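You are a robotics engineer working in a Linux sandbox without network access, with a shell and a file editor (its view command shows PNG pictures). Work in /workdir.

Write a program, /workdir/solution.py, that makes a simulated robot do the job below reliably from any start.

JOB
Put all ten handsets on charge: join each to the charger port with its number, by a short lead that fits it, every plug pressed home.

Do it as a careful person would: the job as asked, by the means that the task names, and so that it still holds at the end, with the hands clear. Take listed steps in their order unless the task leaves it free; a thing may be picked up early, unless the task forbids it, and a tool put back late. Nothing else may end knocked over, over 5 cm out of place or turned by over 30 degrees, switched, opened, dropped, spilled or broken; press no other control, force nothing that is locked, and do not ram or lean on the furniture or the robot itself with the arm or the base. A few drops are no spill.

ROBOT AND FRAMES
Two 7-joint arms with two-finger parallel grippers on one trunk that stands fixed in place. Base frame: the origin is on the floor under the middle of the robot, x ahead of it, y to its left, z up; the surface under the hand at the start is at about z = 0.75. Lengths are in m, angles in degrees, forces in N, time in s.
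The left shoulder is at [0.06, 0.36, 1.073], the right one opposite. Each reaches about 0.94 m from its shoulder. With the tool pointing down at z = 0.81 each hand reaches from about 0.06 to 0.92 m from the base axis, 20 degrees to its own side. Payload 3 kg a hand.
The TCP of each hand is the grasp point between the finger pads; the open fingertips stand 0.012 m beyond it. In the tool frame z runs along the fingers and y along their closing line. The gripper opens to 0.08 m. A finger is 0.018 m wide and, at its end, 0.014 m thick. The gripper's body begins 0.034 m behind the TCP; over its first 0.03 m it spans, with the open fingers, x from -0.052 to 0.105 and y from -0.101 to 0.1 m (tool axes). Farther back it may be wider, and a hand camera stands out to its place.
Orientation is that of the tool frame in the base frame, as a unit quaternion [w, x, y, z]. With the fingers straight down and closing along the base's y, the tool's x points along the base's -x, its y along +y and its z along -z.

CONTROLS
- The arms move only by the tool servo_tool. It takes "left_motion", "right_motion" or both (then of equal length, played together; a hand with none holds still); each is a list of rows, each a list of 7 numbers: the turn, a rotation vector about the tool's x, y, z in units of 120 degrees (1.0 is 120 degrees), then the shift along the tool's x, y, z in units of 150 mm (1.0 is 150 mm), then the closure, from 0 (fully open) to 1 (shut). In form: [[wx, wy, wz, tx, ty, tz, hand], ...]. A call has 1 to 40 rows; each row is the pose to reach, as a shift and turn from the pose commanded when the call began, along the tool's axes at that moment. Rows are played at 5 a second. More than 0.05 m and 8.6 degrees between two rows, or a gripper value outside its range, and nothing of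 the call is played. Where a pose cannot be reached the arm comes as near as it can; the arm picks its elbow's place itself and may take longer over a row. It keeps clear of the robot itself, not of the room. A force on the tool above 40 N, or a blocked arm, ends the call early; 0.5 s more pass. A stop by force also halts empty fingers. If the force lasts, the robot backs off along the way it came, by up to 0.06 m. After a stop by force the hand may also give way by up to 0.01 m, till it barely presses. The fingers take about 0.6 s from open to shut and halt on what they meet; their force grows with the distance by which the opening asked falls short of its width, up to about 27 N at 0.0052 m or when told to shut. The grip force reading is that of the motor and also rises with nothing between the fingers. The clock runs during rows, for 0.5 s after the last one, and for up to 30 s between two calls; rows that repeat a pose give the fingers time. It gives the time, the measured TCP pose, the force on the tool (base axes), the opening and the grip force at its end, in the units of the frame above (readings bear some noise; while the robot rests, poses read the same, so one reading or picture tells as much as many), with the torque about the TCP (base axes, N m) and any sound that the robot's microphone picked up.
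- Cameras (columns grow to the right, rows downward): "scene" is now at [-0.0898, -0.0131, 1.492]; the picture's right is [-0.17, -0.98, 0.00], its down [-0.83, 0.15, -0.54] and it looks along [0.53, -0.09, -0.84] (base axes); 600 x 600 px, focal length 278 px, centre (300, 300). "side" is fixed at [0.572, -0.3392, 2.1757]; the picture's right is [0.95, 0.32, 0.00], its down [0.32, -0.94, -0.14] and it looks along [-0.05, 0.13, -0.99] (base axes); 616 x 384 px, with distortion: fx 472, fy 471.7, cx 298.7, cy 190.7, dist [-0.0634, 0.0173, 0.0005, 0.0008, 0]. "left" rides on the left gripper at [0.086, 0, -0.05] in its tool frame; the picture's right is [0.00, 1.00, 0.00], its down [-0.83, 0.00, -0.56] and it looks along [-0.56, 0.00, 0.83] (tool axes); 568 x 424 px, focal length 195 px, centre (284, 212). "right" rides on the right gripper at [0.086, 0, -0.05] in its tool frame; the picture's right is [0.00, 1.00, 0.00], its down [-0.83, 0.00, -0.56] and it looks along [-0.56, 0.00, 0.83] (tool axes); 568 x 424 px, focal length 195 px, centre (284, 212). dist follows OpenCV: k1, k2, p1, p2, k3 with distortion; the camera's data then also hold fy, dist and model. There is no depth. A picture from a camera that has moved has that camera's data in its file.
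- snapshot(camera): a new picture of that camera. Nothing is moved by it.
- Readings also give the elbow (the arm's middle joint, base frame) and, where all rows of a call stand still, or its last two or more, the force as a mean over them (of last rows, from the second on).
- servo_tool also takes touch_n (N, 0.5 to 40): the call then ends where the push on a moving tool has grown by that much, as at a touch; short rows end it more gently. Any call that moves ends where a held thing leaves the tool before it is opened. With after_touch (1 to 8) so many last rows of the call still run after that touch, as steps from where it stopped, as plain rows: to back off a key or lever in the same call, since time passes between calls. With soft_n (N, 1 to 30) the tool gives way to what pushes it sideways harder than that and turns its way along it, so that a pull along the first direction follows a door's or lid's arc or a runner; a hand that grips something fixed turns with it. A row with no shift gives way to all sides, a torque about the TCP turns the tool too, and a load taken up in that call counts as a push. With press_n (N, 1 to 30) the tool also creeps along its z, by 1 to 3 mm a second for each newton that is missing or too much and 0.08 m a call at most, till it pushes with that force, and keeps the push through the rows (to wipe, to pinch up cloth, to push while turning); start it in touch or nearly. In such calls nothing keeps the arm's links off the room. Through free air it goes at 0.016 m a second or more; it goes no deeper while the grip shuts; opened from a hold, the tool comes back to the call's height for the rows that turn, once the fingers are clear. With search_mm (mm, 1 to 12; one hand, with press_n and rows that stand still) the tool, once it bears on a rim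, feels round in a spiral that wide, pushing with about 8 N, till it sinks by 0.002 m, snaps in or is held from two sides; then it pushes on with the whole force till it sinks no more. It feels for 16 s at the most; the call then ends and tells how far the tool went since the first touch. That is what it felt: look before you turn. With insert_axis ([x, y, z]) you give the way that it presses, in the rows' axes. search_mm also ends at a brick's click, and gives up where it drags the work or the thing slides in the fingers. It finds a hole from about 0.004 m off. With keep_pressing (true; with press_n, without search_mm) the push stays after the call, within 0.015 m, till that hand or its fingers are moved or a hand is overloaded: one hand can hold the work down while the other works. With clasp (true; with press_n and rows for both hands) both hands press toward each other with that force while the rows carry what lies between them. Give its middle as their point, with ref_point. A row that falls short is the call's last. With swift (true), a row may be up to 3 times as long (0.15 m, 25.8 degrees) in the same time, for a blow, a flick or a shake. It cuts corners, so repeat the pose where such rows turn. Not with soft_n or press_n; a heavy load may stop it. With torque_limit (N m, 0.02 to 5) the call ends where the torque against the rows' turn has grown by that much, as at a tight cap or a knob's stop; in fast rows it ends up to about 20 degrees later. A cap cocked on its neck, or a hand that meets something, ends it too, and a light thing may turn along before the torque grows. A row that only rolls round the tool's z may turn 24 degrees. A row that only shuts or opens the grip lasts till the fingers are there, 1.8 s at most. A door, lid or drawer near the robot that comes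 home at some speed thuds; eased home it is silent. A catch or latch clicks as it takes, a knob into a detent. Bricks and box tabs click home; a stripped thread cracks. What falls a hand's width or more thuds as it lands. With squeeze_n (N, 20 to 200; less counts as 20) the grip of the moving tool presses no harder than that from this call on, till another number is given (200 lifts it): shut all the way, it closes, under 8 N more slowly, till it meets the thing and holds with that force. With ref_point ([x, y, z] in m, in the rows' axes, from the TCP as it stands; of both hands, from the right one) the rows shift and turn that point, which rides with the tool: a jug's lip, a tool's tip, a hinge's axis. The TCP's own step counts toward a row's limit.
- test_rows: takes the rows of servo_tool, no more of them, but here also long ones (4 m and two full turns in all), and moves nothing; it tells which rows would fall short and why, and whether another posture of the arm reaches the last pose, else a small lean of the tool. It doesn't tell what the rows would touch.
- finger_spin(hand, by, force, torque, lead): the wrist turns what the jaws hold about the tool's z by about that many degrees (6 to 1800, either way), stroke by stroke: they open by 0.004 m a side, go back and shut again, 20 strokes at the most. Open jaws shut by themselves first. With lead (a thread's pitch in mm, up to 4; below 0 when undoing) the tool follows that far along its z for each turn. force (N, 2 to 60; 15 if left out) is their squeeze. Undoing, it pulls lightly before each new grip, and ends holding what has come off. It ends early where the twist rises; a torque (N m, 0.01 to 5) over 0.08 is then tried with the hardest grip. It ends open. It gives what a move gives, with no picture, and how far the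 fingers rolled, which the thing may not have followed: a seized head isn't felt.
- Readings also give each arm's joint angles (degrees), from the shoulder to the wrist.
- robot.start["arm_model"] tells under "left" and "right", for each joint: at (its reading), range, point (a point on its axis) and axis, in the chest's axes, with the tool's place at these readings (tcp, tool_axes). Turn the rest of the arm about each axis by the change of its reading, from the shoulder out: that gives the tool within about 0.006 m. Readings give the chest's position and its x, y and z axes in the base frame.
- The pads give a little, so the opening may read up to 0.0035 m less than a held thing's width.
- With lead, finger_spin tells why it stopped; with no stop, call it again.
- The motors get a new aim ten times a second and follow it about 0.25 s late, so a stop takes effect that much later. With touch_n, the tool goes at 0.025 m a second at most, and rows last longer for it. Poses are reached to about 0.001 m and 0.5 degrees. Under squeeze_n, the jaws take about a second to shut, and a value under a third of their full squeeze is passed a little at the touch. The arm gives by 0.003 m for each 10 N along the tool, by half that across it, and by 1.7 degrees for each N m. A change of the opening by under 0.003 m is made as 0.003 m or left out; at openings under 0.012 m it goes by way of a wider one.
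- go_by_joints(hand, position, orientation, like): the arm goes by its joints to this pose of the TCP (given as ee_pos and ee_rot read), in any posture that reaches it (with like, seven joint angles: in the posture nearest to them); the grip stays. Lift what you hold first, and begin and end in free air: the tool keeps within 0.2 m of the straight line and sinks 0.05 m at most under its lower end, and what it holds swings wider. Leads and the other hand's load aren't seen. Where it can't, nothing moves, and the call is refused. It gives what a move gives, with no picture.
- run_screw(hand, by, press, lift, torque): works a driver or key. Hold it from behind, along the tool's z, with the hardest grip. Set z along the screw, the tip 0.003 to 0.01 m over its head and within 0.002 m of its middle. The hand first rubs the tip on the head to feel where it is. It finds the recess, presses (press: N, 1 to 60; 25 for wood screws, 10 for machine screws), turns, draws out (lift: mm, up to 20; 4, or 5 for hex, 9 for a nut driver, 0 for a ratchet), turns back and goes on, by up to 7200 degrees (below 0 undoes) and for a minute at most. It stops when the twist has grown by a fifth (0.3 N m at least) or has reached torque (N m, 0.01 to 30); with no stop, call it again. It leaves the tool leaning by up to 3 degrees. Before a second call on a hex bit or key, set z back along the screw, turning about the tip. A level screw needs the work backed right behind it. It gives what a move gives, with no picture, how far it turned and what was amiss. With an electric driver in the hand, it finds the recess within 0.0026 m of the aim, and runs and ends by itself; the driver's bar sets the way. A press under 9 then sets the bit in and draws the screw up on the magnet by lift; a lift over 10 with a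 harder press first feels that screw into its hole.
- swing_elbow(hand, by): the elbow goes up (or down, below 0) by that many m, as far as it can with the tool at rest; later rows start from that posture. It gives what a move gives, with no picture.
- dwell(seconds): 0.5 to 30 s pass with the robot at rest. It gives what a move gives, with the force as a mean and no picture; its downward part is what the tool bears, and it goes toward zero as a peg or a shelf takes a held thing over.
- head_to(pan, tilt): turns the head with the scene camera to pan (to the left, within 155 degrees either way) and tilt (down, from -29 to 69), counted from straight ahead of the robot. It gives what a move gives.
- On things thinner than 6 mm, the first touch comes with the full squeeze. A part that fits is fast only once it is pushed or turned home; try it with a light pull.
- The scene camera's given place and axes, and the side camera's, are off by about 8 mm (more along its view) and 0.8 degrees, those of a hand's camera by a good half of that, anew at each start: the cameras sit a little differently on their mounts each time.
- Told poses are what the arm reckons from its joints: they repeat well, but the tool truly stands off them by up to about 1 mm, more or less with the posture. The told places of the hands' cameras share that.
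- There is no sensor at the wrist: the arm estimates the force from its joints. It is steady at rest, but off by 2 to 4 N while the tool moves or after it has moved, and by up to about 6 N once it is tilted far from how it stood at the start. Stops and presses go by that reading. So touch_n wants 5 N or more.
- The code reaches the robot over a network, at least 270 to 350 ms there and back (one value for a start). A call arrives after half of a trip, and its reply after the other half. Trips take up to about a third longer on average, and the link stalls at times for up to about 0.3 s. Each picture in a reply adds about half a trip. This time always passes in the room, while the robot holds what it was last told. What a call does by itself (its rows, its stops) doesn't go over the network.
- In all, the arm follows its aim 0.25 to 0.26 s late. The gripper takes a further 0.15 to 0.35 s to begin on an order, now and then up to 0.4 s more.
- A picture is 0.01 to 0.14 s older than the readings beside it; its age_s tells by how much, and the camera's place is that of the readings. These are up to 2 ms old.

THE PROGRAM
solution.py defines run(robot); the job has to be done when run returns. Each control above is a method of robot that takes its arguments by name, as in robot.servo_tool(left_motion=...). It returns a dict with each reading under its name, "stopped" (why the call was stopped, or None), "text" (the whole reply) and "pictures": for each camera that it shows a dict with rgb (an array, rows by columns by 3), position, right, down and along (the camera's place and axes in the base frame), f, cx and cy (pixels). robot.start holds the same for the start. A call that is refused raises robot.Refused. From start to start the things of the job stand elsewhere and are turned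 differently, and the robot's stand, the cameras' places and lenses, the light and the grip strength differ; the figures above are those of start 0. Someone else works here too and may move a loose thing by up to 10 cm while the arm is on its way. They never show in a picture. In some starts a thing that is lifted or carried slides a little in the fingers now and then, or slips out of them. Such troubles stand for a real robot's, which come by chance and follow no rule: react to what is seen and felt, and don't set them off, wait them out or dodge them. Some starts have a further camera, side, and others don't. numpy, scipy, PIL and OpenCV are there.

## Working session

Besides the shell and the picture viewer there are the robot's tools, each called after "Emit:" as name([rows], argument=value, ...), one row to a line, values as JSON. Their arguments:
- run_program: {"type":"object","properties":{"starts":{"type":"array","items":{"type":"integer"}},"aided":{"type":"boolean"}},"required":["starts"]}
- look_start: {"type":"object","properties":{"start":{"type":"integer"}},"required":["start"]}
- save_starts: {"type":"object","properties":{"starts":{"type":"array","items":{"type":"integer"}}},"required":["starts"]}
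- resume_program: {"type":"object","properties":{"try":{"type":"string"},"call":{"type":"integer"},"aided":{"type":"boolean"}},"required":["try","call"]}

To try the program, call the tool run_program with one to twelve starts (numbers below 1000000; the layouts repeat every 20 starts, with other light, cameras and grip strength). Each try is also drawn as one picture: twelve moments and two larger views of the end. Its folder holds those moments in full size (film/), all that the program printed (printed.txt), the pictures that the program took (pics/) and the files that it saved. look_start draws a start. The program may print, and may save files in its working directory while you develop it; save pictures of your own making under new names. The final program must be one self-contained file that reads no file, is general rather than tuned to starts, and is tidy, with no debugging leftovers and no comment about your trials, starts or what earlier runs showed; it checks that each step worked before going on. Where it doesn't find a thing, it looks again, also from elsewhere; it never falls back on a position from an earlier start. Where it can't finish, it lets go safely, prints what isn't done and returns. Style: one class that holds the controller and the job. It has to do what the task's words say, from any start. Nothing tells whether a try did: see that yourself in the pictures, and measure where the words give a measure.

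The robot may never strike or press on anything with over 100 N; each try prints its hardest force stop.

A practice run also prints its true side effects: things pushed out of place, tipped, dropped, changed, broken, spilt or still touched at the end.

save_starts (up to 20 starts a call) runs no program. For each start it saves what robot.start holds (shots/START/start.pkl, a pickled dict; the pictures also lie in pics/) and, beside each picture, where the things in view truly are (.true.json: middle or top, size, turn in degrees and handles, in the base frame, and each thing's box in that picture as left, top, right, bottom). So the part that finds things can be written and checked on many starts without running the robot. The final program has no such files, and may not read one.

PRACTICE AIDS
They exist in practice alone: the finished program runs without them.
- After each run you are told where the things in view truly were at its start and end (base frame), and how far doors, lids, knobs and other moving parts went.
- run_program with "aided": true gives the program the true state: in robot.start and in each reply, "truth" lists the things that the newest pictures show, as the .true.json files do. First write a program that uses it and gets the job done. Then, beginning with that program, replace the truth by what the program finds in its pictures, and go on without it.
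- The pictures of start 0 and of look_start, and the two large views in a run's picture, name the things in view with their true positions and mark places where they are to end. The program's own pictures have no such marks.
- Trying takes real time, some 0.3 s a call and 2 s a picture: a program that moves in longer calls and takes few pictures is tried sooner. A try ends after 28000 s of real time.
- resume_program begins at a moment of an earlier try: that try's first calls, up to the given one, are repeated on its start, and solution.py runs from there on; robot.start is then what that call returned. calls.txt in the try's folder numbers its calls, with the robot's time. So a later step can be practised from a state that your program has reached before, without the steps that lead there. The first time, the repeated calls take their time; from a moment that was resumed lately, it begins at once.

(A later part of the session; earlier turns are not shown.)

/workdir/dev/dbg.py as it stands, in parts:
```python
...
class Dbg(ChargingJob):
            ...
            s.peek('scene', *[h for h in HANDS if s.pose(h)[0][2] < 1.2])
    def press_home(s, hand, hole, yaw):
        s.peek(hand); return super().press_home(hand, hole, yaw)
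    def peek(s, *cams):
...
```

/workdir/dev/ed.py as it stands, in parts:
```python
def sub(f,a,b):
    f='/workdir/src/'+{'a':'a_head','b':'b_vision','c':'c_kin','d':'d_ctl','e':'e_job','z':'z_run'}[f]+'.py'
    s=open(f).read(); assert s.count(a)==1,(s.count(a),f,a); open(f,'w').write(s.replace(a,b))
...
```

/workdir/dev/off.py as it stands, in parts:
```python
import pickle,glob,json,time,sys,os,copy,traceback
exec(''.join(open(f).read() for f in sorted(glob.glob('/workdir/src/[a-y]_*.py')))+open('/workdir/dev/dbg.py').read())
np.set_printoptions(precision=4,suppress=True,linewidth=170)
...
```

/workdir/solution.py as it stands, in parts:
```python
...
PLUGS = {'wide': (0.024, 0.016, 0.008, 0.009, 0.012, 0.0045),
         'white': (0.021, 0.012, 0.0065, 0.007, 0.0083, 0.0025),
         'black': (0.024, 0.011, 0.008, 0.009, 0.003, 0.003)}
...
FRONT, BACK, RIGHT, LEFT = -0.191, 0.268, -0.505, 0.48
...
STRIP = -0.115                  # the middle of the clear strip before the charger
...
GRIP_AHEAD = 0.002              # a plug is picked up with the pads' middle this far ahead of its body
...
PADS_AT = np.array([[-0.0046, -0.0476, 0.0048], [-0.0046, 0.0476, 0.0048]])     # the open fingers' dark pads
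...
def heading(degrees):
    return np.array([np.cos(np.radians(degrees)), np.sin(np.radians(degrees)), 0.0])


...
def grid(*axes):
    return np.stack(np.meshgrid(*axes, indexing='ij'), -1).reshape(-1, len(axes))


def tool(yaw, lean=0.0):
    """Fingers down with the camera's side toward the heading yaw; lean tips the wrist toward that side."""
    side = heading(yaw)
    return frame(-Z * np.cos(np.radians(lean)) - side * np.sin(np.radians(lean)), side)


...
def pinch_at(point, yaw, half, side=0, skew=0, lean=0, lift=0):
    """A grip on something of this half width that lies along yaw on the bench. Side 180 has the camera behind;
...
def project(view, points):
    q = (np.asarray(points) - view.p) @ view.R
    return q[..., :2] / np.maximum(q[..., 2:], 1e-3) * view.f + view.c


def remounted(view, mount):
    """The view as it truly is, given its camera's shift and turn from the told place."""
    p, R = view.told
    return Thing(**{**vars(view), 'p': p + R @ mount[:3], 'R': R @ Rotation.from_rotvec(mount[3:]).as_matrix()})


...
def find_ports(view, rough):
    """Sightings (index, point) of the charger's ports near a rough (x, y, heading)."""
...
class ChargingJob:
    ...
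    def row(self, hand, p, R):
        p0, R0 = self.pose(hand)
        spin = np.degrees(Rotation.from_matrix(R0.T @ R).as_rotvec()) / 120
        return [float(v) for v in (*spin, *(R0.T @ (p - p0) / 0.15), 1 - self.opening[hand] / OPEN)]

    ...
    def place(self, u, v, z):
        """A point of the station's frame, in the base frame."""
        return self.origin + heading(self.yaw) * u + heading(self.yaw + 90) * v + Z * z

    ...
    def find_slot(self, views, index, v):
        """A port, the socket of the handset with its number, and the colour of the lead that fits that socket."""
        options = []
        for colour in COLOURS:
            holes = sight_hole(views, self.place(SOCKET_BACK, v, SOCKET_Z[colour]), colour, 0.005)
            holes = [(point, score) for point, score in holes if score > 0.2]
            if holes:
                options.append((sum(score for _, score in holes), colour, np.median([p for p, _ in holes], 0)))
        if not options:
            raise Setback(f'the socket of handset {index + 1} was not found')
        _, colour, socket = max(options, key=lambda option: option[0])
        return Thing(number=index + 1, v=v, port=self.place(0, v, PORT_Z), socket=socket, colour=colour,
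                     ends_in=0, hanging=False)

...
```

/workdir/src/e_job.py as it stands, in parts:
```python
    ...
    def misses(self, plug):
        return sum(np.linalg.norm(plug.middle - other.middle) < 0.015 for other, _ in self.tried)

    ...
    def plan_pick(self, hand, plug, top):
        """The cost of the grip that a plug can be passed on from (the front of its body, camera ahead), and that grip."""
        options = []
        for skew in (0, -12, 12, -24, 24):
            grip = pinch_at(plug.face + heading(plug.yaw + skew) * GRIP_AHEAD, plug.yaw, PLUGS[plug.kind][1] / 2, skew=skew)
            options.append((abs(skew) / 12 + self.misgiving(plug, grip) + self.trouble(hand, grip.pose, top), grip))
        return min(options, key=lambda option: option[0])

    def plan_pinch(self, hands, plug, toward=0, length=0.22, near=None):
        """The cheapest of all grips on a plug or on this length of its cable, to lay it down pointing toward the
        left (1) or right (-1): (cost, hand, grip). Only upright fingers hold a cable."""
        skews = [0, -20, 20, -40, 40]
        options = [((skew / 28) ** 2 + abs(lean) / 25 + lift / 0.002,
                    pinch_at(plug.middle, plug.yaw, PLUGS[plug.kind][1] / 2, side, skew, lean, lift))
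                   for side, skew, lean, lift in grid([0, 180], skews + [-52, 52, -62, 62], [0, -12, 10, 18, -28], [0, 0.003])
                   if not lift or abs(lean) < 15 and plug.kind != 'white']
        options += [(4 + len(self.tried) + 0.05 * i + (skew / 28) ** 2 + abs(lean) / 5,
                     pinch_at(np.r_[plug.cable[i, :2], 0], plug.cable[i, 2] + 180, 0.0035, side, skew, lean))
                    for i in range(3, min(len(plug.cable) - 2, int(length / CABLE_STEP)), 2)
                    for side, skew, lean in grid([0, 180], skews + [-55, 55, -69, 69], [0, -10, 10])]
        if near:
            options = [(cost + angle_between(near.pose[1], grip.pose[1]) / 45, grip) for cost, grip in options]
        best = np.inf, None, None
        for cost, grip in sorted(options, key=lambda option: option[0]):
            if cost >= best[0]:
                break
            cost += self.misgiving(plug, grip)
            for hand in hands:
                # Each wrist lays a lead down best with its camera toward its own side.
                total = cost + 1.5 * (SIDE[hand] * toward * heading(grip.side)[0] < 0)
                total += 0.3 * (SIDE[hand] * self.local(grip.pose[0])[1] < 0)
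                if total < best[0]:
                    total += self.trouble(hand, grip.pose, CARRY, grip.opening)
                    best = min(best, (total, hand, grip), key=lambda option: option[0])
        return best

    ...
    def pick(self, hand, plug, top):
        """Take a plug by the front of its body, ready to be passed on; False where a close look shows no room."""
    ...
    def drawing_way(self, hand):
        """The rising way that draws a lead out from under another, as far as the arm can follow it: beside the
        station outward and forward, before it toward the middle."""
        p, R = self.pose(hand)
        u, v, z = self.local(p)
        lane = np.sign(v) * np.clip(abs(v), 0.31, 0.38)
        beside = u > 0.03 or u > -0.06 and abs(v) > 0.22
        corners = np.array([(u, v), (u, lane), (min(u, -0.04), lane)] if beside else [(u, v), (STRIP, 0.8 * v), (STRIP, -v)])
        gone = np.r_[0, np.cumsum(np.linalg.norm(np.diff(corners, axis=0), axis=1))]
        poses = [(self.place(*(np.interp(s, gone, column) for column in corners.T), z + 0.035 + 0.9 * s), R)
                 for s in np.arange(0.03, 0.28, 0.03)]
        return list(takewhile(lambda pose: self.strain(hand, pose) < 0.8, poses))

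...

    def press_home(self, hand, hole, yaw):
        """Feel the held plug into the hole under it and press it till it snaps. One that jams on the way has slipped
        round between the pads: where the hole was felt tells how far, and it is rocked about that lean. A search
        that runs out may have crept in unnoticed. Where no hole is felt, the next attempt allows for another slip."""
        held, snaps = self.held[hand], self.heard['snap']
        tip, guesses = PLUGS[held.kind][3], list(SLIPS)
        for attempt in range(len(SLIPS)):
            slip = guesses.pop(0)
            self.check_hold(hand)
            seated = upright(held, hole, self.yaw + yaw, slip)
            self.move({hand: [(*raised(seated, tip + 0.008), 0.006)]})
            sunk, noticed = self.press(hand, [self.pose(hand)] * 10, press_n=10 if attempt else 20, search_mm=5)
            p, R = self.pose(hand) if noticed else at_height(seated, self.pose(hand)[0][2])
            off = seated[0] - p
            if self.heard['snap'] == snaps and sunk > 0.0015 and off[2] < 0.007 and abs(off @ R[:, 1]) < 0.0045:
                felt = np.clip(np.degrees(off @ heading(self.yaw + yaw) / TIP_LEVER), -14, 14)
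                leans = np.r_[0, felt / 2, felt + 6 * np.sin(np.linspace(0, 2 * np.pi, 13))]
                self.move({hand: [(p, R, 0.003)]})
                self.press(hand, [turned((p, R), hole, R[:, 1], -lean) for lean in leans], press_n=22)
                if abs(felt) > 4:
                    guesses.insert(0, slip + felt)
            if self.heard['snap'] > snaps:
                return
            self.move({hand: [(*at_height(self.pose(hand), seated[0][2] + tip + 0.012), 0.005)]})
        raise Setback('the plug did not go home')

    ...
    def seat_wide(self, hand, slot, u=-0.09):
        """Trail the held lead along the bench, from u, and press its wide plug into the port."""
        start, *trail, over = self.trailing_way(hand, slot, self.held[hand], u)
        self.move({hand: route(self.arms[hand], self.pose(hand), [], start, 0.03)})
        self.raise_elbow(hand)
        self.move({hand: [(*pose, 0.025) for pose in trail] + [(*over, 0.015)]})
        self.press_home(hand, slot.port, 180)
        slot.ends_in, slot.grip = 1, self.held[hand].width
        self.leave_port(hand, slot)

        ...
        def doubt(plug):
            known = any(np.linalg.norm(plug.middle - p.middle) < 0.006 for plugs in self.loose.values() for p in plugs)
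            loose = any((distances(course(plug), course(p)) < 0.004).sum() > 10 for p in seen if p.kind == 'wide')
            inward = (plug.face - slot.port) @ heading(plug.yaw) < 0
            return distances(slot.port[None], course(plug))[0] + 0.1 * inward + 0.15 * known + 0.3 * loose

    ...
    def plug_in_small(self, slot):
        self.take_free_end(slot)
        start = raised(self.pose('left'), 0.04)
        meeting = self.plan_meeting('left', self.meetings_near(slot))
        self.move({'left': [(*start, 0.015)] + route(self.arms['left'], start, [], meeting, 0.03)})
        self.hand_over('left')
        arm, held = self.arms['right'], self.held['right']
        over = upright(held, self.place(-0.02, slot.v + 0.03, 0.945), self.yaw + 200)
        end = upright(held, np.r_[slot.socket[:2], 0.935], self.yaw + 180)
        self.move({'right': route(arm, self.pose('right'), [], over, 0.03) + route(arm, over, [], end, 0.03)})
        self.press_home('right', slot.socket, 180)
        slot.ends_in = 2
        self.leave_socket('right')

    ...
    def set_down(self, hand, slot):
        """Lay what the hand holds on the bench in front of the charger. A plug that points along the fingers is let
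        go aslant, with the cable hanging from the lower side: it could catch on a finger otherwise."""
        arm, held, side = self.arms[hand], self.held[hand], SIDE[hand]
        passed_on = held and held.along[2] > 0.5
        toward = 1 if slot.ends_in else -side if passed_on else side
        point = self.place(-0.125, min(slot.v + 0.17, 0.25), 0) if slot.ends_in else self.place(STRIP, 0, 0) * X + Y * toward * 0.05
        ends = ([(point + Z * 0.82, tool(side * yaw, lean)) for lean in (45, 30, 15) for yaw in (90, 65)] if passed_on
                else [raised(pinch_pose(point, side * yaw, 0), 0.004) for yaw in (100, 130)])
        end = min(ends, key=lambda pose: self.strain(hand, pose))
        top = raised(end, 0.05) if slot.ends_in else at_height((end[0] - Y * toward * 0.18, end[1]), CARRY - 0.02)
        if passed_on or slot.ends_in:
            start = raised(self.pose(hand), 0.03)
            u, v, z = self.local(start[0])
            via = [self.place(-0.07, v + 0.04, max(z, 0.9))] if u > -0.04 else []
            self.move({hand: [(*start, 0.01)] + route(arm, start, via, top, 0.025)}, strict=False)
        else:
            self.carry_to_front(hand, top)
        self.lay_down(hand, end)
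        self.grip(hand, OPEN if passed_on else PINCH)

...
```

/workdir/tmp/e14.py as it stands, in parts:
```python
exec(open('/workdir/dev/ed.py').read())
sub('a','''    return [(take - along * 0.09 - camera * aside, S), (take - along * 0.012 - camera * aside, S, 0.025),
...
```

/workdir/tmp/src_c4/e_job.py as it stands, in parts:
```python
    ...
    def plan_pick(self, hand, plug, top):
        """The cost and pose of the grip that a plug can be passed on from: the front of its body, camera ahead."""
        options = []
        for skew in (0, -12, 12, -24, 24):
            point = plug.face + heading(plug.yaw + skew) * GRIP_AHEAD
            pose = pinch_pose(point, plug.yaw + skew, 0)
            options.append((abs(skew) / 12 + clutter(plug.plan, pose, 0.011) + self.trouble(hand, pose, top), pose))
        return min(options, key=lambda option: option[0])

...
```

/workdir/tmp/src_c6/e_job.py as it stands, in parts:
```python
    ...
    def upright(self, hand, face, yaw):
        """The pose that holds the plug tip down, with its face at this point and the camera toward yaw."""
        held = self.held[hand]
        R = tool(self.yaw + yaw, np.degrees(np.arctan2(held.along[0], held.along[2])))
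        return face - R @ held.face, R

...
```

```bash
cd /workdir; cp -r src tmp/src_c17; grep -n '.\{121,\}' src/*.py; head -c 900 runs/053_start111/calls.txt; python3 - <<'P'
import ast,re,glob
s=''.join(open(f).read() for f in sorted(glob.glob('/workdir/src/*.py')))
t=ast.parse(s)
names=set()
for n in ast.walk(t):
    if isinstance(n,(ast.FunctionDef,ast.ClassDef)): names.add(n.name)
for n in t.body:
    if isinstance(n,ast.Assign):
        for x in ast.walk(n.targets[0]):
            if isinstance(x,ast.Name): names.add(x.id)
print([n for n in names if len(re.findall(r'\b'+n+r'\b',s))<2])
# unused locals / args
for f in ast.walk(t):
    if isinstance(f,ast.FunctionDef):
        st={x.id for x in ast.walk(f) if isinstance(x,ast.Name) and isinstance(x.ctx,ast.Store)}|{a.arg for a in f.args.args}
        ld={x.id for x in ast.walk(f) if isinstance(x,ast.Name) and isinstance(x.ctx,ast.Load)}
        u=st-ld-{'_','self'}
        if u: print(f.name,u)
P
```

```text
src/d_ctl.py:198:            parts += [(project(remounted(view, mounts[view.hand]), view.tool[0] + PADS_AT @ view.tool[1].T) - pixels) / 0.4
src/d_ctl.py:232:                near = [(i, p) for i, p in find_ports(view, np.r_[self.origin[:2], self.yaw]) if abs(p - view.p)[1] < 0.16]
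src/e_job.py:9:        bench = (points[:, 0] > FRONT) & (points[:, 0] < BACK - 0.006) & (points[:, 1] > RIGHT + 0.006) & (points[:, 1] < LEFT)
src/e_job.py:110:        """The cost of the grip that a plug can be passed on from (the front of its body, camera ahead), and that grip."""
src/e_job.py:113:            grip = pinch_at(plug.face + heading(plug.yaw + skew) * GRIP_AHEAD, plug.yaw, PLUGS[plug.kind][1] / 2, skew=skew)
src/e_job.py:123:                   for side, skew, lean, lift in grid([0, 180], skews + [-52, 52, -62, 62], [0, -12, 10, 18, -28], [0, 0.003])
src/e_job.py:206:        corners = np.array([(u, v), (u, lane), (min(u, -0.04), lane)] if beside else [(u, v), (STRIP, 0.8 * v), (STRIP, -v)])
src/e_job.py:471:        """Follow a way in short steps, for as long as no cable is felt to hold the hand back; gives whether none did."""
src/e_job.py:599:            ends = [p for p in seen if p.kind != 'wide' and np.linalg.norm(p.face - slot.port) < 0.29 and doubt(p) < 0.25]
src/e_job.py:607:            if plug and self.plan_pick('left', plug, 0.9)[0] + 3 * self.misses(plug) < 6 and self.pick('left', plug, 0.9):
src/e_job.py:618:        for u, v, z, yaw, slope in grid([-0.12, -0.09, -0.06], [0.07, 0.1], [0.88, 0.91, 0.94], [90, 105, 120, 135], [45, 60]):
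src/e_job.py:622:                options.append((span / 0.03 + askew / 40 + slope / 30, self.place(u, slot.v + v, z), self.yaw + yaw, slope))
src/e_job.py:647:        point = self.place(-0.125, min(slot.v + 0.17, 0.25), 0) if slot.ends_in else self.place(STRIP, 0, 0) * X + Y * toward * 0.05
1 2.8 s servo_tool
2 3.2 s snapshot
3 3.8 s snapshot
4 7.4 s servo_tool
5 7.7 s snapshot
6 10.9 s go_by_joints
7 12.2 s servo_tool
8 13.7 s servo_tool
9 14.2 s snapshot
10 16.1 s servo_tool
11 16.5 s snapshot
12 20.3 s servo_tool
13 20.8 s snapshot
14 23.8 s servo_tool
15 24.1 s snapshot
16 26.0 s servo_tool
17 28.5 s go_by_joints
18 32.2 s go_by_joints
19 33.7 s servo_tool
20 34.1 s snapshot
21 35.7 s servo_tool
22 36.1 s snapshot
23 39.4 s servo_tool
24 39.8 s snapshot
25 42.8 s servo_tool
26 43.2 s snapshot
27 47.2 s servo_tool
28 49.8 s servo_tool
29 50.2 s snapshot
30 55.0 s servo_tool
31 56.5 s servo_tool
32 57.0 s snapshot
33 60.3 s servo_tool
34 63.4 s go_by_joints
35 65.7 s go_by_joints
36 67.5 s servo_tool
37 67.9 s snapshot
38 73.2 s servo_tool
39 74.8 s servo_tool
40 75.2 s snapshot
41 79.6 s servo_tool
42 82.0 s go_by_joints
43 83.5 s servo_tool
44 84.0 s snapshot
45 91.5 s ['__init__']
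```

```bash
cd /workdir; python3 - <<'P'
exec(open('/workdir/dev/ed.py').read())
sub('d','''            parts += [(project(remounted(view, mounts[view.hand]), view.tool[0] + PADS_AT @ view.tool[1].T) - pixels) / 0.4
                      for view, pixels in pads]
            parts += [(project(remounted(view, mounts[view.hand]), row[indices]) - pixels) / 0.5
                      for view, indices, pixels in ports]
''','''            sightings = [(view, view.tool[0] + PADS_AT @ view.tool[1].T, pixels, 0.4) for view, pixels in pads]
            sightings += [(view, row[indices], pixels, 0.5) for view, indices, pixels in ports]
            parts += [(project(remounted(view, mounts[view.hand]), points) - pixels) / spread
                      for view, points, pixels, spread in sightings]
''')
sub('d','''                near = [(i, p) for i, p in find_ports(view, np.r_[self.origin[:2], self.yaw]) if abs(p - view.p)[1] < 0.16]
''','''                seen = find_ports(view, np.r_[self.origin[:2], self.yaw])
                near = [(i, p) for i, p in seen if abs(p - view.p)[1] < 0.16]
''')
sub('d','''                     ends_in=0, hanging=False)''','''                     ends_in=0, grip=None, hanging=False)''')
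sub('d','''        """A port, the socket of the handset with its number, and the colour of the lead that fits that socket."""''',
'''        """A port, the socket of the handset with its number, and the colour of the lead that fits that socket.
        It also keeps how many of its lead's ends are in, and the opening at which the wide plug was held."""''')
sub('e','''        bench = (points[:, 0] > FRONT) & (points[:, 0] < BACK - 0.006) & (points[:, 1] > RIGHT + 0.006) & (points[:, 1] < LEFT)
''','''        bench = ((points[:, :2] > [FRONT, RIGHT + 0.006]) & (points[:, :2] < [BACK - 0.006, LEFT])).all(1)
''')
sub('e','''"""The cost of the grip that a plug can be passed on from (the front of its body, camera ahead), and that grip."""''',
'''"""The grip that a plug can be passed on from (the front of its body, camera ahead): (cost, grip)."""''')
sub('e','''            grip = pinch_at(plug.face + heading(plug.yaw + skew) * GRIP_AHEAD, plug.yaw, PLUGS[plug.kind][1] / 2, skew=skew)
''','''            point = plug.face + heading(plug.yaw + skew) * GRIP_AHEAD
            grip = pinch_at(point, plug.yaw, PLUGS[plug.kind][1] / 2, skew=skew)
''')
sub('e','''        skews = [0, -20, 20, -40, 40]
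''','''        skews, leans = [0, -20, 20, -40, 40], [0, -12, 10, 18, -28]
''')
sub('e','''grid([0, 180], skews + [-52, 52, -62, 62], [0, -12, 10, 18, -28], [0, 0.003])''','''grid([0, 180], skews + [-52, 52, -62, 62], leans, [0, 0.003])''')
sub('e','''        beside = u > 0.03 or u > -0.06 and abs(v) > 0.22
        corners = np.array([(u, v), (u, lane), (min(u, -0.04), lane)] if beside else [(u, v), (STRIP, 0.8 * v), (STRIP, -v)])
''','''        if u > 0.03 or u > -0.06 and abs(v) > 0.22:
            corners = np.array([(u, v), (u, lane), (min(u, -0.04), lane)])
        else:
            corners = np.array([(u, v), (STRIP, 0.8 * v), (STRIP, -v)])
''')
sub('e','''"""Follow a way in short steps, for as long as no cable is felt to hold the hand back; gives whether none did."""''',
'''"""Follow a way in short steps until a cable is felt to hold the hand back; gives whether none did."""''')
sub('e','''            ends = [p for p in seen if p.kind != 'wide' and np.linalg.norm(p.face - slot.port) < 0.29 and doubt(p) < 0.25]
''','''            ends = [p for p in seen
                    if p.kind != 'wide' and np.linalg.norm(p.face - slot.port) < 0.29 and doubt(p) < 0.25]
''')
sub('e','''            if plug and self.plan_pick('left', plug, 0.9)[0] + 3 * self.misses(plug) < 6 and self.pick('left', plug, 0.9):
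''','''            ready = plug and self.plan_pick('left', plug, 0.9)[0] + 3 * self.misses(plug) < 6
            if ready and self.pick('left', plug, 0.9):
''')
sub('e','''        for u, v, z, yaw, slope in grid([-0.12, -0.09, -0.06], [0.07, 0.1], [0.88, 0.91, 0.94], [90, 105, 120, 135], [45, 60]):
''','''        for u, v, z, yaw, slope in grid([-0.12, -0.09, -0.06], [0.07, 0.1], [0.88, 0.91, 0.94],
                                        [90, 105, 120, 135], [45, 60]):
''')
sub('e','''                options.append((span / 0.03 + askew / 40 + slope / 30, self.place(u, slot.v + v, z), self.yaw + yaw, slope))
''','''                cost = span / 0.03 + askew / 40 + slope / 30
                options.append((cost, self.place(u, slot.v + v, z), self.yaw + yaw, slope))
''')
sub('e','''        toward = 1 if slot.ends_in else -side if passed_on else side
        point = self.place(-0.125, min(slot.v + 0.17, 0.25), 0) if slot.ends_in else self.place(STRIP, 0, 0) * X + Y * toward * 0.05
''','''        toward = -side if passed_on else side
        if slot.ends_in:
            point = self.place(-0.125, min(slot.v + 0.17, 0.25), 0)
        else:
            point = self.place(STRIP, 0, 0) * X + Y * toward * 0.05
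''')
sub('e','def press_home(self, hand, hole, yaw):','def press_home(self, hand, hole):')
sub('e','''        held, snaps = self.held[hand], self.heard['snap']
''','''        held, snaps, yaw = self.held[hand], self.heard['snap'], self.yaw + 180
''')
sub('e','upright(held, hole, self.yaw + yaw, slip)','upright(held, hole, yaw, slip)')
sub('e','off @ heading(self.yaw + yaw)','off @ heading(yaw)')
sub('e','self.press_home(hand, slot.port, 180)','self.press_home(hand, slot.port)')
sub('e',"self.press_home('right', slot.socket, 180)","self.press_home('right', slot.socket)")
s=open('/workdir/dev/dbg.py').read().replace('def press_home(s, hand, hole, yaw):','def press_home(s, hand, hole):').replace('press_home(hand, hole, yaw)','press_home(hand, hole)')
open('/workdir/dev/dbg.py','w').write(s)
P
grep -n '.\{121,\}' src/*.py; diff -r tmp/src_c17 src | grep -c '^>' ; cat src/*.py > solution.py; python3 -m py_compile solution.py; grep -n "toward" src/e_job.py | tail -6; grep -n -i "start [0-9]\|trial\|debug\|truth\|open(" solution.py
```

```text
39
310:                     for v, turn in grid(np.arange(-0.17, 0.3, 0.025), [0, 20, -25]) if v - toward * 0.3 < LEFT]
311:            rise = self.place(0.025, -toward * 0.2, CARRY - 0.045 - TABLE) - self.origin
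315:            far_end = end[0] - heading(self.yaw + 90) * toward * 0.25
653:        toward = -side if passed_on else side
657:            point = self.place(STRIP, 0, 0) * X + Y * toward * 0.05
661:        top = raised(end, 0.05) if slot.ends_in else at_height((end[0] - Y * toward * 0.18, end[1]), CARRY - 0.02)
370:            trials = [pose, pose + [0, 0, 180]]
373:                trials = [(t + moves)[rate(t + moves).argmax()] for t in trials]
374:            results = rate(np.array(trials))
375:            x, y, yaw = trials[results.argmax()]
```

```bash
cd /workdir; sed -i 's/\btrials\b/guesses/g' src/b_vision.py; cat src/*.py > solution.py; python3 -m py_compile solution.py; awk 'length>120' solution.py | wc -l; cp -r src tmp/src_f1; cp solution.py tmp/final_f1.py; wc -l solution.py
```

```text
0
1600 solution.py
```

Emit:
run_program(starts=[120,121,122,123,125,127,128,130,132,134,138,139], aided=false)

```text
start 120: the program ran to its end; ended at 2064 s after 992 calls; force stops 0; side effects: none; picture: runs/054_start120/film.png
truly, at the start (base frame, m): short white lead middle [0.637, 0.218, 0.752]; wide white plug middle [0.585, 0.145, 0.754], turned -2.0 degrees; narrow white plug middle [0.627, 0.15, 0.753], turned 107.0 degrees; short black lead middle [0.364, -0.5, 0.752]; wide black plug middle [0.348, -0.411, 0.754], turned 87.0 degrees; round-pin black plug middle [0.39, -0.414, 0.754], turned -109.0 degrees; short white lead middle [0.52, 0.238, 0.752]; wide white plug middle [0.5, 0.15, 0.754], turned -89.0 degrees; narrow white plug middle [0.542, 0.151, 0.753], turned 93.0 degrees; short white lead middle [0.38, 0.23, 0.756]; wide white plug middle [0.338, 0.153, 0.754], turned -105.0 degrees; narrow white plug middle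 [0.378, 0.142, 0.753], turned -79.0 degrees; short black lead middle [0.67, -0.495, 0.752]; wide black plug middle [0.67, -0.404, 0.754], turned 77.0 degrees; round-pin black plug middle [0.711, -0.414, 0.754], turned -118.0 degrees; short white lead middle [0.57, -0.426, 0.752]
truly, at the end (base frame, m): short white lead middle [0.493, 0.055, 0.904]; wide white plug middle [0.482, 0.068, 0.79], turned -90.0 degrees; narrow white plug middle [0.557, 0.068, 0.914], turned 90.0 degrees; short black lead middle [0.523, -0.271, 0.879]; wide black plug middle [0.482, -0.237, 0.79], turned -90.0 degrees; round-pin black plug middle [0.558, -0.236, 0.884], turned -90.0 degrees; short white lead middle [0.492, -0.069, 0.906]; wide white plug middle [0.482, -0.046, 0.79], turned -90.0 degrees; narrow white plug middle [0.558, -0.046, 0.914], turned 89.0 degrees; short white lead middle [0.504, -0.248, 0.878]; wide white plug middle [0.482, -0.274, 0.79], turned -90.0 degrees; narrow white plug middle [0.558, -0.274, 0.914], turned 89.0 degrees; short black lead middle [0.517, -0.002, 0.879]; wide black plug middle [0.482, 0.03, 0.79], turned -91.0 degrees; round-pin black plug middle [0.558, 0.031, 0.884], turned -90.0 degrees; short white lead middle [0.508, 0.005, 0.873]
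All plugs were pressed home.

start 121: the program ran to its end; ended at 3688 s after 1880 calls; force stops 0; side effects: none; picture: runs/054_start121/film.png
truly, at the start (base frame, m): short white lead middle [0.577, 0.189, 0.753]; wide white plug middle [0.587, 0.1, 0.754], turned -139.0 degrees; narrow white plug middle [0.626, 0.114, 0.753], turned -115.0 degrees; short black lead middle [0.303, -0.416, 0.755]; wide black plug middle [0.291, -0.324, 0.754], turned 75.0 degrees; round-pin black plug middle [0.332, -0.335, 0.754], turned -113.0 degrees; short white lead middle [0.553, 0.194, 0.754]; wide white plug middle [0.492, 0.127, 0.754], turned -133.0 degrees; narrow white plug middle [0.527, 0.111, 0.754], turned -121.0 degrees; short white lead middle [0.257, 0.25, 0.752]; wide white plug middle [0.276, 0.163, 0.754], turned -64.0 degrees; narrow white plug middle [0.314, 0.182, 0.753], turned 148.0 degrees; short black lead middle [0.65, -0.512, 0.752]; wide black plug middle [0.629, -0.424, 0.754], turned 90.0 degrees; round-pin black plug middle [0.671, -0.424, 0.754], turned -105.0 degrees; short white lead middle [0.506, -0.582, 0.752]
truly, at the end (base frame, m): short white lead middle [0.226, 0.136, 0.034]; wide white plug middle [0.19, 0.032, 0.05], turned -143.0 degrees; narrow white plug middle [0.132, 0.158, 0.049], turned -168.0 degrees; short black lead middle [0.449, -0.307, 0.886]; wide black plug middle [0.432, -0.286, 0.79], turned -89.0 degrees; round-pin black plug middle [0.508, -0.286, 0.883], turned -90.0 degrees; short white lead middle [0.438, -0.074, 0.906]; wide white plug middle [0.432, -0.058, 0.79], turned -90.0 degrees; narrow white plug middle [0.507, -0.058, 0.914], turned 89.0 degrees; short white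 lead middle [0.457, -0.295, 0.883]; wide white plug middle [0.432, -0.324, 0.79], turned -89.0 degrees; narrow white plug middle [0.508, -0.324, 0.914], turned 90.0 degrees; short black lead middle [0.468, -0.058, 0.886]; wide black plug middle [0.433, -0.02, 0.79], turned -90.0 degrees; round-pin black plug middle [0.508, -0.02, 0.883], turned -90.0 degrees; short white lead middle [0.47, -0.131, 0.896]
handset 1: the plug is not where it was seen
handset 1: the plug does not lie squarely in the fingers
handset 1: the fingers did not get down to the bench
handset 1: the plug does not lie squarely in the fingers
handset 1: no loose white lead was found
handset 1: no loose white lead was found
handset 1: no loose white lead was found
handset 1: no loose white lead was found
handset 1: no loose white lead was found
handset 1: no loose white lead was found
handset 1: no loose white lead was found
handset 1: no loose white lead was found
handset 1: no loose white lead was found
handset 1: no loose white lead was found
handset 1: no loose white lead was found
handset 1: no loose white lead was found
Not on charge: handsets [1].

start 122: the program ran to its end; ended at 1886 s after 903 calls; force stops 0; side effects: none; picture: runs/054_start122/film.png
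truly, at the start (base frame, m): short white lead middle [0.672, 0.269, 0.752]; wide white plug middle [0.676, 0.179, 0.754], turned -73.0 degrees; narrow white plug middle [0.717, 0.191, 0.753], turned 109.0 degrees; short black lead middle [0.332, -0.504, 0.752]; wide black plug middle [0.315, -0.415, 0.754], turned 88.0 degrees; round-pin black plug middle [0.357, -0.417, 0.754], turned -107.0 degrees; short white lead middle [0.537, 0.278, 0.752]; wide white plug middle [0.516, 0.191, 0.754], turned -89.0 degrees; narrow white plug middle [0.558, 0.191, 0.753], turned 93.0 degrees; short white lead middle [0.335, 0.163, 0.752]; wide white plug middle [0.331, 0.071, 0.754], turned -82.0 degrees; narrow white plug middle [0.373, 0.084, 0.753], turned 99.0 degrees; short black lead middle [0.665, -0.471, 0.753]; wide black plug middle [0.674, -0.384, 0.754], turned 32.0 degrees; round-pin black plug middle [0.711, -0.391, 0.754], turned -43.0 degrees; short white lead middle [0.614, -0.462, 0.753]
truly, at the end (base frame, m): short white lead middle [0.508, -0.038, 0.89]; wide white plug middle [0.482, -0.008, 0.79], turned -90.0 degrees; narrow white plug middle [0.558, -0.008, 0.914], turned 90.0 degrees; short black lead middle [0.526, -0.271, 0.871]; wide black plug middle [0.482, -0.236, 0.79], turned -90.0 degrees; round-pin black plug middle [0.558, -0.236, 0.884], turned -90.0 degrees; short white lead middle [0.484, 0.071, 0.905]; wide white plug middle [0.482, 0.068, 0.79], turned -90.0 degrees; narrow white plug middle [0.558, 0.068, 0.914], turned 90.0 degrees; short white lead middle [0.485, -0.27, 0.906]; wide white plug middle [0.482, -0.274, 0.79], turned -90.0 degrees; narrow white plug middle [0.558, -0.274, 0.914], turned 89.0 degrees; short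 black lead middle [0.516, 0.005, 0.871]; wide black plug middle [0.482, 0.029, 0.79], turned -90.0 degrees; round-pin black plug middle [0.558, 0.03, 0.884], turned -1.0 degrees; short white lead middle [0.511, -0.008, 0.882]
handset 4: stopped in row 12 (left hand): the held thing left the tool; the commanded pose is now the measured one
All plugs were pressed home.

start 123: the program ran to its end; ended at 2086 s after 986 calls; force stops 0; side effects: none; picture: runs/054_start123/film.png
truly, at the start (base frame, m): short white lead middle [0.542, 0.193, 0.753]; wide white plug middle [0.548, 0.101, 0.754], turned -37.0 degrees; narrow white plug middle [0.586, 0.119, 0.753], turned -50.0 degrees; short black lead middle [0.346, -0.429, 0.752]; wide black plug middle [0.317, -0.358, 0.754], turned 101.0 degrees; round-pin black plug middle [0.354, -0.337, 0.754], turned -108.0 degrees; short white lead middle [0.478, 0.259, 0.752]; wide white plug middle [0.475, 0.169, 0.754], turned -78.0 degrees; narrow white plug middle [0.516, 0.178, 0.753], turned 107.0 degrees; short white lead middle [0.386, 0.065, 0.752]; wide white plug middle [0.323, 0.002, 0.754], turned -122.0 degrees; narrow white plug middle [0.358, -0.02, 0.753], turned 62.0 degrees; short black lead middle [0.594, -0.455, 0.753]; wide black plug middle [0.608, -0.365, 0.754], turned 60.0 degrees; round-pin black plug middle [0.644, -0.386, 0.754], turned -174.0 degrees; short white lead middle [0.6, -0.557, 0.752]
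truly, at the end (base frame, m): short white lead middle [0.454, -0.089, 0.902]; wide white plug middle [0.432, -0.058, 0.789], turned -90.0 degrees; narrow white plug middle [0.508, -0.058, 0.914], turned 89.0 degrees; short black lead middle [0.496, -0.276, 0.86]; wide black plug middle [0.432, -0.286, 0.789], turned -89.0 degrees; short white lead middle [0.456, -0.129, 0.89]; wide white plug middle [0.432, -0.097, 0.79], turned -89.0 degrees; short white lead middle [0.444, -0.296, 0.898]; wide white plug middle [0.432, -0.324, 0.79], turned -90.0 degrees; short black lead middle [0.473, 0.018, 0.873]; wide black plug middle [0.432, -0.02, 0.79], turned -89.0 degrees; round-pin black plug middle [0.508, -0.02, 0.883], turned 90.0 degrees; short white lead middle [0.468, -0.013, 0.892]; wide white plug middle [0.432, 0.018, 0.79], turned -90.0 degrees; narrow white plug middle [0.508, 0.018, 0.914], turned 90.0 degrees; short black lead middle [0.484, -0.231, 0.894]
handset 1: the plug was not taken over
All plugs were pressed home.

start 125: the program ran to its end; ended at 2111 s after 979 calls; force stops 0; side effects: none; picture: runs/054_start125/film.png
truly, at the start (base frame, m): short white lead middle [0.638, 0.206, 0.752]; wide white plug middle [0.616, 0.119, 0.754], turned -101.0 degrees; narrow white plug middle [0.658, 0.119, 0.753], turned 92.0 degrees; short black lead middle [0.332, -0.512, 0.752]; wide black plug middle [0.277, -0.44, 0.754], turned 114.0 degrees; round-pin black plug middle [0.315, -0.423, 0.754], turned -105.0 degrees; short white lead middle [0.448, 0.19, 0.752]; wide white plug middle [0.46, 0.101, 0.754], turned -39.0 degrees; narrow white plug middle [0.499, 0.117, 0.753], turned 108.0 degrees; short white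 lead middle [0.348, 0.185, 0.753]; wide white plug middle [0.292, 0.113, 0.754], turned 24.0 degrees; narrow white plug middle [0.33, 0.1, 0.753], turned -11.0 degrees; short black lead middle [0.642, -0.401, 0.752]; wide black plug middle [0.626, -0.312, 0.754], turned 86.0 degrees; round-pin black plug middle [0.668, -0.314, 0.754], turned -108.0 degrees; short white lead middle [0.591, -0.528, 0.752]
truly, at the end (base frame, m): short white lead middle [0.456, -0.093, 0.897]; wide white plug middle [0.432, -0.058, 0.79], turned -89.0 degrees; narrow white plug middle [0.508, -0.058, 0.914], turned 90.0 degrees; short black lead middle [0.475, -0.321, 0.871]; wide black plug middle [0.432, -0.286, 0.789], turned -89.0 degrees; round-pin black plug middle [0.508, -0.286, 0.884], turned -90.0 degrees; short white lead middle [0.443, -0.121, 0.905]; wide white plug middle [0.432, -0.096, 0.79], turned -89.0 degrees; narrow white plug middle [0.507, -0.096, 0.914], turned 90.0 degrees; short white lead middle [0.444, -0.296, 0.899]; wide white plug middle [0.432, -0.324, 0.79], turned -90.0 degrees; narrow white plug middle [0.508, -0.324, 0.914], turned 88.0 degrees; short black lead middle [0.478, 0.004, 0.879]; wide black plug middle [0.432, -0.02, 0.79], turned -89.0 degrees; round-pin black plug middle [0.508, -0.02, 0.884], turned -90.0 degrees; short white lead middle [0.472, -0.007, 0.893]
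handset 2: the plug does not lie squarely in the fingers
All plugs were pressed home.

start 127: the program ran to its end; ended at 1970 s after 906 calls; force stops 0; side effects: none; picture: runs/054_start127/film.png
truly, at the start (base frame, m): short white lead middle [0.552, 0.292, 0.752]; wide white plug middle [0.519, 0.208, 0.754], turned 101.0 degrees; narrow white plug middle [0.561, 0.203, 0.753], turned -34.0 degrees; short black lead middle [0.271, -0.498, 0.752]; wide black plug middle [0.299, -0.411, 0.754], turned 59.0 degrees; round-pin black plug middle [0.335, -0.433, 0.754], turned -137.0 degrees; short white lead middle [0.468, 0.219, 0.752]; wide white plug middle [0.456, 0.13, 0.754], turned -84.0 degrees; narrow white plug middle [0.498, 0.135, 0.753], turned 99.0 degrees; short white lead middle [0.292, 0.189, 0.752]; wide white plug middle [0.269, 0.103, 0.754], turned -91.0 degrees; narrow white plug middle [0.311, 0.102, 0.753], turned 127.0 degrees; short black lead middle [0.615, -0.436, 0.752]; wide black plug middle [0.606, -0.342, 0.754], turned -60.0 degrees; round-pin black plug middle [0.644, -0.362, 0.754], turned -130.0 degrees; short white lead middle [0.521, -0.525, 0.753]
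truly, at the end (base frame, m): short white lead middle [0.455, -0.094, 0.896]; wide white plug middle [0.432, -0.058, 0.79], turned -90.0 degrees; short black lead middle [0.477, -0.322, 0.871]; wide black plug middle [0.432, -0.287, 0.79], turned -89.0 degrees; round-pin black plug middle [0.508, -0.286, 0.884], turned -89.0 degrees; short white lead middle [0.444, -0.121, 0.905]; wide white plug middle [0.432, -0.096, 0.79], turned -89.0 degrees; narrow white plug middle [0.508, -0.096, 0.914], turned 90.0 degrees; short white lead middle [0.448, -0.22, 0.896]; wide white plug middle [0.432, -0.248, 0.79], turned -90.0 degrees; narrow white plug middle [0.508, -0.249, 0.914], turned 89.0 degrees; short black lead middle [0.46, -0.095, 0.88]; wide black plug middle [0.432, -0.134, 0.79], turned 90.0 degrees; round-pin black plug middle [0.508, -0.134, 0.884], turned -90.0 degrees; short white lead middle [0.461, -0.008, 0.902]; wide white plug middle [0.432, 0.018, 0.79], turned -90.0 degrees
handset 7: stopped in row 7 (right hand): the held thing left the tool; the commanded pose is now the measured one
All plugs were pressed home.

start 128: the program ran to its end; ended at 1968 s after 925 calls; force stops 0; side effects: none; picture: runs/054_start128/film.png
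truly, at the start (base frame, m): short white lead middle [0.755, 0.183, 0.752]; wide white plug middle [0.734, 0.096, 0.754], turned -90.0 degrees; narrow white plug middle [0.776, 0.096, 0.753], turned 93.0 degrees; short black lead middle [0.482, -0.418, 0.754]; wide black plug middle [0.423, -0.352, 0.754], turned 111.0 degrees; round-pin black plug middle [0.459, -0.331, 0.754], turned -118.0 degrees; short white lead middle [0.608, 0.245, 0.752]; wide white plug middle [0.556, 0.172, 0.754], turned -112.0 degrees; narrow white plug middle [0.595, 0.157, 0.753], turned 71.0 degrees; short white lead middle [0.432, 0.098, 0.77]; wide white plug middle [0.397, 0.034, 0.754], turned -179.0 degrees; narrow white plug middle [0.437, 0.019, 0.753], turned -28.0 degrees; short black lead middle [0.755, -0.41, 0.752]; wide black plug middle [0.727, -0.324, 0.754], turned 92.0 degrees; round-pin black plug middle [0.769, -0.321, 0.754], turned -120.0 degrees; short white lead middle [0.722, -0.481, 0.752]
truly, at the end (base frame, m): short white lead middle [0.548, -0.088, 0.903]; wide white plug middle [0.532, -0.058, 0.79], turned -89.0 degrees; narrow white plug middle [0.608, -0.058, 0.914], turned 90.0 degrees; short black lead middle [0.562, -0.318, 0.883]; short white lead middle [0.545, -0.124, 0.903]; wide white plug middle [0.532, -0.096, 0.79], turned -90.0 degrees; narrow white plug middle [0.607, -0.096, 0.914], turned 90.0 degrees; short white lead middle [0.546, -0.297, 0.894]; wide white plug middle [0.532, -0.324, 0.789], turned -89.0 degrees; narrow white plug middle [0.608, -0.324, 0.914], turned 90.0 degrees; short black lead middle [0.564, -0.053, 0.881]; wide black plug middle [0.532, -0.02, 0.79], turned -89.0 degrees; round-pin black plug middle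 [0.608, -0.02, 0.884], turned -90.0 degrees; short white lead middle [0.565, -0.017, 0.896]; wide white plug middle [0.531, 0.018, 0.79], turned -90.0 degrees; narrow white plug middle [0.608, 0.018, 0.914], turned -90.0 degrees
handset 2: the plug is not where it was seen
All plugs were pressed home.

start 130: the program ran to its end; ended at 2081 s after 970 calls; force stops 0; side effects: none; picture: runs/054_start130/film.png
truly, at the start (base frame, m): short white lead middle [0.629, 0.173, 0.752]; wide white plug middle [0.599, 0.088, 0.754], turned -96.0 degrees; narrow white plug middle [0.64, 0.084, 0.753], turned 87.0 degrees; short black lead middle [0.254, -0.47, 0.752]; wide black plug middle [0.277, -0.382, 0.754], turned 62.0 degrees; round-pin black plug middle [0.316, -0.404, 0.755], turned 61.0 degrees; short white lead middle [0.454, 0.226, 0.752]; wide white plug middle [0.454, 0.137, 0.754], turned -76.0 degrees; narrow white plug middle [0.495, 0.147, 0.753], turned 107.0 degrees; short white lead middle [0.331, 0.201, 0.752]; wide white plug middle [0.293, 0.12, 0.754], turned -101.0 degrees; narrow white plug middle [0.334, 0.112, 0.753], turned 94.0 degrees; short black lead middle [0.62, -0.46, 0.752]; wide black plug middle [0.588, -0.374, 0.754], turned 82.0 degrees; round-pin black plug middle [0.63, -0.372, 0.754], turned -91.0 degrees; short white lead middle [0.589, -0.532, 0.752]
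truly, at the end (base frame, m): short white lead middle [0.464, -0.094, 0.889]; wide white plug middle [0.433, -0.058, 0.79], turned -89.0 degrees; narrow white plug middle [0.508, -0.058, 0.914], turned 90.0 degrees; short black lead middle [0.478, -0.323, 0.87]; wide black plug middle [0.432, -0.287, 0.79], turned -90.0 degrees; round-pin black plug middle [0.508, -0.286, 0.884], turned -90.0 degrees; short white lead middle [0.449, -0.126, 0.903]; wide white plug middle [0.432, -0.096, 0.79], turned -89.0 degrees; narrow white plug middle [0.508, -0.096, 0.914], turned 90.0 degrees; short white lead middle [0.448, -0.292, 0.897]; wide white plug middle [0.433, -0.324, 0.79], turned -90.0 degrees; narrow white plug middle [0.508, -0.324, 0.914], turned 88.0 degrees; short black lead middle [0.57, -0.012, 0.881]; wide black plug middle [0.583, -0.089, 0.769], turned -77.0 degrees; round-pin black plug middle [0.53, -0.016, 0.926], turned -90.0 degrees; short white lead middle [0.473, -0.01, 0.9]
Not on charge: handsets [2].

start 132: the program ran to its end; ended at 1799 s after 862 calls; force stops 0; side effects: none; picture: runs/054_start132/film.png
truly, at the start (base frame, m): short white lead middle [0.77, 0.212, 0.752]; wide white plug middle [0.72, 0.143, 0.754], turned -118.0 degrees; narrow white plug middle [0.755, 0.121, 0.753], turned 57.0 degrees; short black lead middle [0.4, -0.438, 0.752]; wide black plug middle [0.367, -0.354, 0.754], turned 98.0 degrees; round-pin black plug middle [0.409, -0.348, 0.754], turned -97.0 degrees; short white lead middle [0.623, 0.212, 0.753]; wide white plug middle [0.615, 0.122, 0.754], turned -140.0 degrees; narrow white plug middle [0.657, 0.13, 0.753], turned 140.0 degrees; short white lead middle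 [0.413, 0.122, 0.752]; wide white plug middle [0.389, 0.035, 0.754], turned -92.0 degrees; narrow white plug middle [0.431, 0.035, 0.753], turned 91.0 degrees; short black lead middle [0.759, -0.523, 0.752]; wide black plug middle [0.72, -0.442, 0.754], turned 102.0 degrees; round-pin black plug middle [0.761, -0.433, 0.754], turned -92.0 degrees; short white lead middle [0.61, -0.549, 0.754]
truly, at the end (base frame, m): short white lead middle [0.534, 0.019, 0.903]; wide white plug middle [0.532, 0.018, 0.79], turned -90.0 degrees; narrow white plug middle [0.608, 0.018, 0.914], turned 90.0 degrees; short black lead middle [0.575, -0.322, 0.872]; wide black plug middle [0.532, -0.286, 0.789], turned -90.0 degrees; round-pin black plug middle [0.608, -0.286, 0.884], turned -89.0 degrees; short white lead middle [0.544, -0.271, 0.906]; wide white plug middle [0.532, -0.248, 0.79], turned -89.0 degrees; narrow white plug middle [0.608, -0.248, 0.914], turned 90.0 degrees; short white lead middle [0.551, -0.358, 0.897]; wide white plug middle [0.532, -0.324, 0.79], turned -89.0 degrees; narrow white plug middle [0.608, -0.324, 0.914], turned 89.0 degrees; short black lead middle [0.568, -0.249, 0.883]; wide black plug middle [0.532, -0.21, 0.79], turned -89.0 degrees; round-pin black plug middle [0.608, -0.21, 0.883], turned -90.0 degrees; short white lead middle [0.565, -0.096, 0.898]
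All plugs were pressed home.

start 134: the program ran to its end; ended at 1850 s after 897 calls; force stops 0; side effects: none; picture: runs/054_start134/film.png
truly, at the start (base frame, m): short white lead middle [0.614, 0.273, 0.752]; wide white plug middle [0.604, 0.184, 0.754], turned -82.0 degrees; narrow white plug middle [0.646, 0.19, 0.753], turned 100.0 degrees; short black lead middle [0.286, -0.426, 0.752]; wide black plug middle [0.317, -0.341, 0.754], turned 56.0 degrees; round-pin black plug middle [0.352, -0.364, 0.754], turned -138.0 degrees; short white lead middle [0.501, 0.226, 0.752]; wide white plug middle [0.468, 0.143, 0.754], turned -98.0 degrees; narrow white plug middle [0.509, 0.137, 0.753], turned 85.0 degrees; short white lead middle [0.304, 0.091, 0.752]; wide white plug middle [0.267, 0.01, 0.754], turned -100.0 degrees; narrow white plug middle [0.309, 0.002, 0.753], turned 82.0 degrees; short black lead middle [0.609, -0.446, 0.755]; wide black plug middle [0.607, -0.358, 0.754], turned 87.0 degrees; round-pin black plug middle [0.649, -0.365, 0.754], turned -169.0 degrees; short white lead middle [0.607, -0.514, 0.752]
truly, at the end (base frame, m): short white lead middle [0.464, -0.091, 0.889]; wide white plug middle [0.432, -0.058, 0.79], turned -89.0 degrees; narrow white plug middle [0.508, -0.058, 0.914], turned 90.0 degrees; short black lead middle [0.476, -0.321, 0.872]; wide black plug middle [0.432, -0.286, 0.789], turned -90.0 degrees; round-pin black plug middle [0.508, -0.286, 0.884], turned -90.0 degrees; short white lead middle [0.457, -0.129, 0.892]; wide white plug middle [0.432, -0.097, 0.79], turned -90.0 degrees; narrow white plug middle [0.508, -0.097, 0.914], turned 90.0 degrees; short white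 lead middle [0.443, -0.302, 0.901]; wide white plug middle [0.432, -0.324, 0.79], turned -90.0 degrees; short black lead middle [0.463, 0.014, 0.889]; wide black plug middle [0.432, -0.019, 0.79], turned -90.0 degrees; round-pin black plug middle [0.508, -0.021, 0.884], turned 90.0 degrees; short white lead middle [0.465, 0.05, 0.893]; wide white plug middle [0.431, 0.018, 0.79], turned -90.0 degrees
All plugs were pressed home.

start 138: the program ran to its end; ended at 1905 s after 912 calls; force stops 0; side effects: none; picture: runs/054_start138/film.png
truly, at the start (base frame, m): short white lead middle [0.666, 0.039, 0.752]; wide white plug middle [0.614, -0.032, 0.754], turned -119.0 degrees; narrow white plug middle [0.652, -0.05, 0.753], turned 63.0 degrees; short black lead middle [0.335, -0.485, 0.752]; wide black plug middle [0.308, -0.399, 0.754], turned 94.0 degrees; round-pin black plug middle [0.349, -0.396, 0.754], turned -101.0 degrees; short white lead middle [0.469, 0.163, 0.752]; wide white plug middle [0.452, 0.075, 0.754], turned -87.0 degrees; narrow white plug middle [0.494, 0.078, 0.753], turned 96.0 degrees; short white lead middle [0.295, 0.178, 0.752]; wide white plug middle [0.271, 0.092, 0.754], turned -92.0 degrees; narrow white plug middle [0.313, 0.091, 0.753], turned 95.0 degrees; short black lead middle [0.614, -0.595, 0.752]; wide black plug middle [0.623, -0.505, 0.754], turned 66.0 degrees; round-pin black plug middle [0.662, -0.519, 0.754], turned -122.0 degrees; short white lead middle [0.608, -0.486, 0.752]
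truly, at the end (base frame, m): short white lead middle [0.442, -0.117, 0.904]; wide white plug middle [0.432, -0.109, 0.79], turned -90.0 degrees; narrow white plug middle [0.509, -0.108, 0.914], turned 90.0 degrees; short black lead middle [0.476, -0.369, 0.87]; wide black plug middle [0.432, -0.336, 0.79], turned -90.0 degrees; short white lead middle [0.432, -0.147, 0.886]; narrow white plug middle [0.508, -0.147, 0.914], turned 90.0 degrees; short white lead middle [0.44, -0.357, 0.903]; wide white plug middle [0.432, -0.374, 0.79], turned -90.0 degrees; narrow white plug middle [0.508, -0.374, 0.914], turned 89.0 degrees; short black lead middle [0.466, -0.106, 0.889]; wide black plug middle [0.432, -0.07, 0.79], turned -90.0 degrees; round-pin black plug middle [0.508, -0.07, 0.883], turned -90.0 degrees; short white lead middle [0.483, -0.035, 0.897]; wide white plug middle [0.431, -0.032, 0.79], turned -89.0 degrees; narrow white plug middle [0.504, -0.033, 0.916], turned 91.0 degrees
All plugs were pressed home.

start 139: the program ran to its end; ended at 1989 s after 897 calls; force stops 0; side effects: none; picture: runs/054_start139/film.png
truly, at the start (base frame, m): short white lead middle [0.657, 0.186, 0.752]; wide white plug middle [0.617, 0.106, 0.754], turned -103.0 degrees; narrow white plug middle [0.658, 0.096, 0.753], turned 80.0 degrees; short black lead middle [0.249, -0.35, 0.752]; wide black plug middle [0.279, -0.264, 0.754], turned 58.0 degrees; round-pin black plug middle [0.314, -0.287, 0.754], turned 157.0 degrees; short white lead middle [0.582, 0.241, 0.752]; wide white plug middle [0.531, 0.168, 0.754], turned -111.0 degrees; narrow white plug middle [0.57, 0.153, 0.753], turned 71.0 degrees; short white lead middle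 [0.332, 0.264, 0.752]; wide white plug middle [0.285, 0.188, 0.754], turned -108.0 degrees; narrow white plug middle [0.325, 0.175, 0.753], turned 86.0 degrees; short black lead middle [0.611, -0.491, 0.752]; wide black plug middle [0.625, -0.403, 0.754], turned 71.0 degrees; round-pin black plug middle [0.663, -0.416, 0.754], turned -128.0 degrees; short white lead middle [0.559, -0.492, 0.753]
truly, at the end (base frame, m): short white lead middle [0.433, 0.068, 0.903]; wide white plug middle [0.432, 0.068, 0.79], turned -89.0 degrees; narrow white plug middle [0.508, 0.068, 0.914], turned 90.0 degrees; short black lead middle [0.477, -0.27, 0.871]; wide black plug middle [0.432, -0.236, 0.79], turned -89.0 degrees; round-pin black plug middle [0.508, -0.236, 0.884], turned -90.0 degrees; short white lead middle [0.46, -0.042, 0.892]; wide white plug middle [0.432, -0.008, 0.79], turned -89.0 degrees; narrow white plug middle [0.508, -0.008, 0.914], turned 90.0 degrees; short white lead middle [0.439, -0.184, 0.906]; wide white plug middle [0.432, -0.198, 0.79], turned -90.0 degrees; narrow white plug middle [0.508, -0.198, 0.914], turned 89.0 degrees; short black lead middle [0.476, 0.064, 0.877]; wide black plug middle [0.432, 0.03, 0.79], turned -90.0 degrees; round-pin black plug middle [0.508, 0.03, 0.883], turned 90.0 degrees; short white lead middle [0.473, -0.154, 0.896]
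All plugs were pressed home.
```

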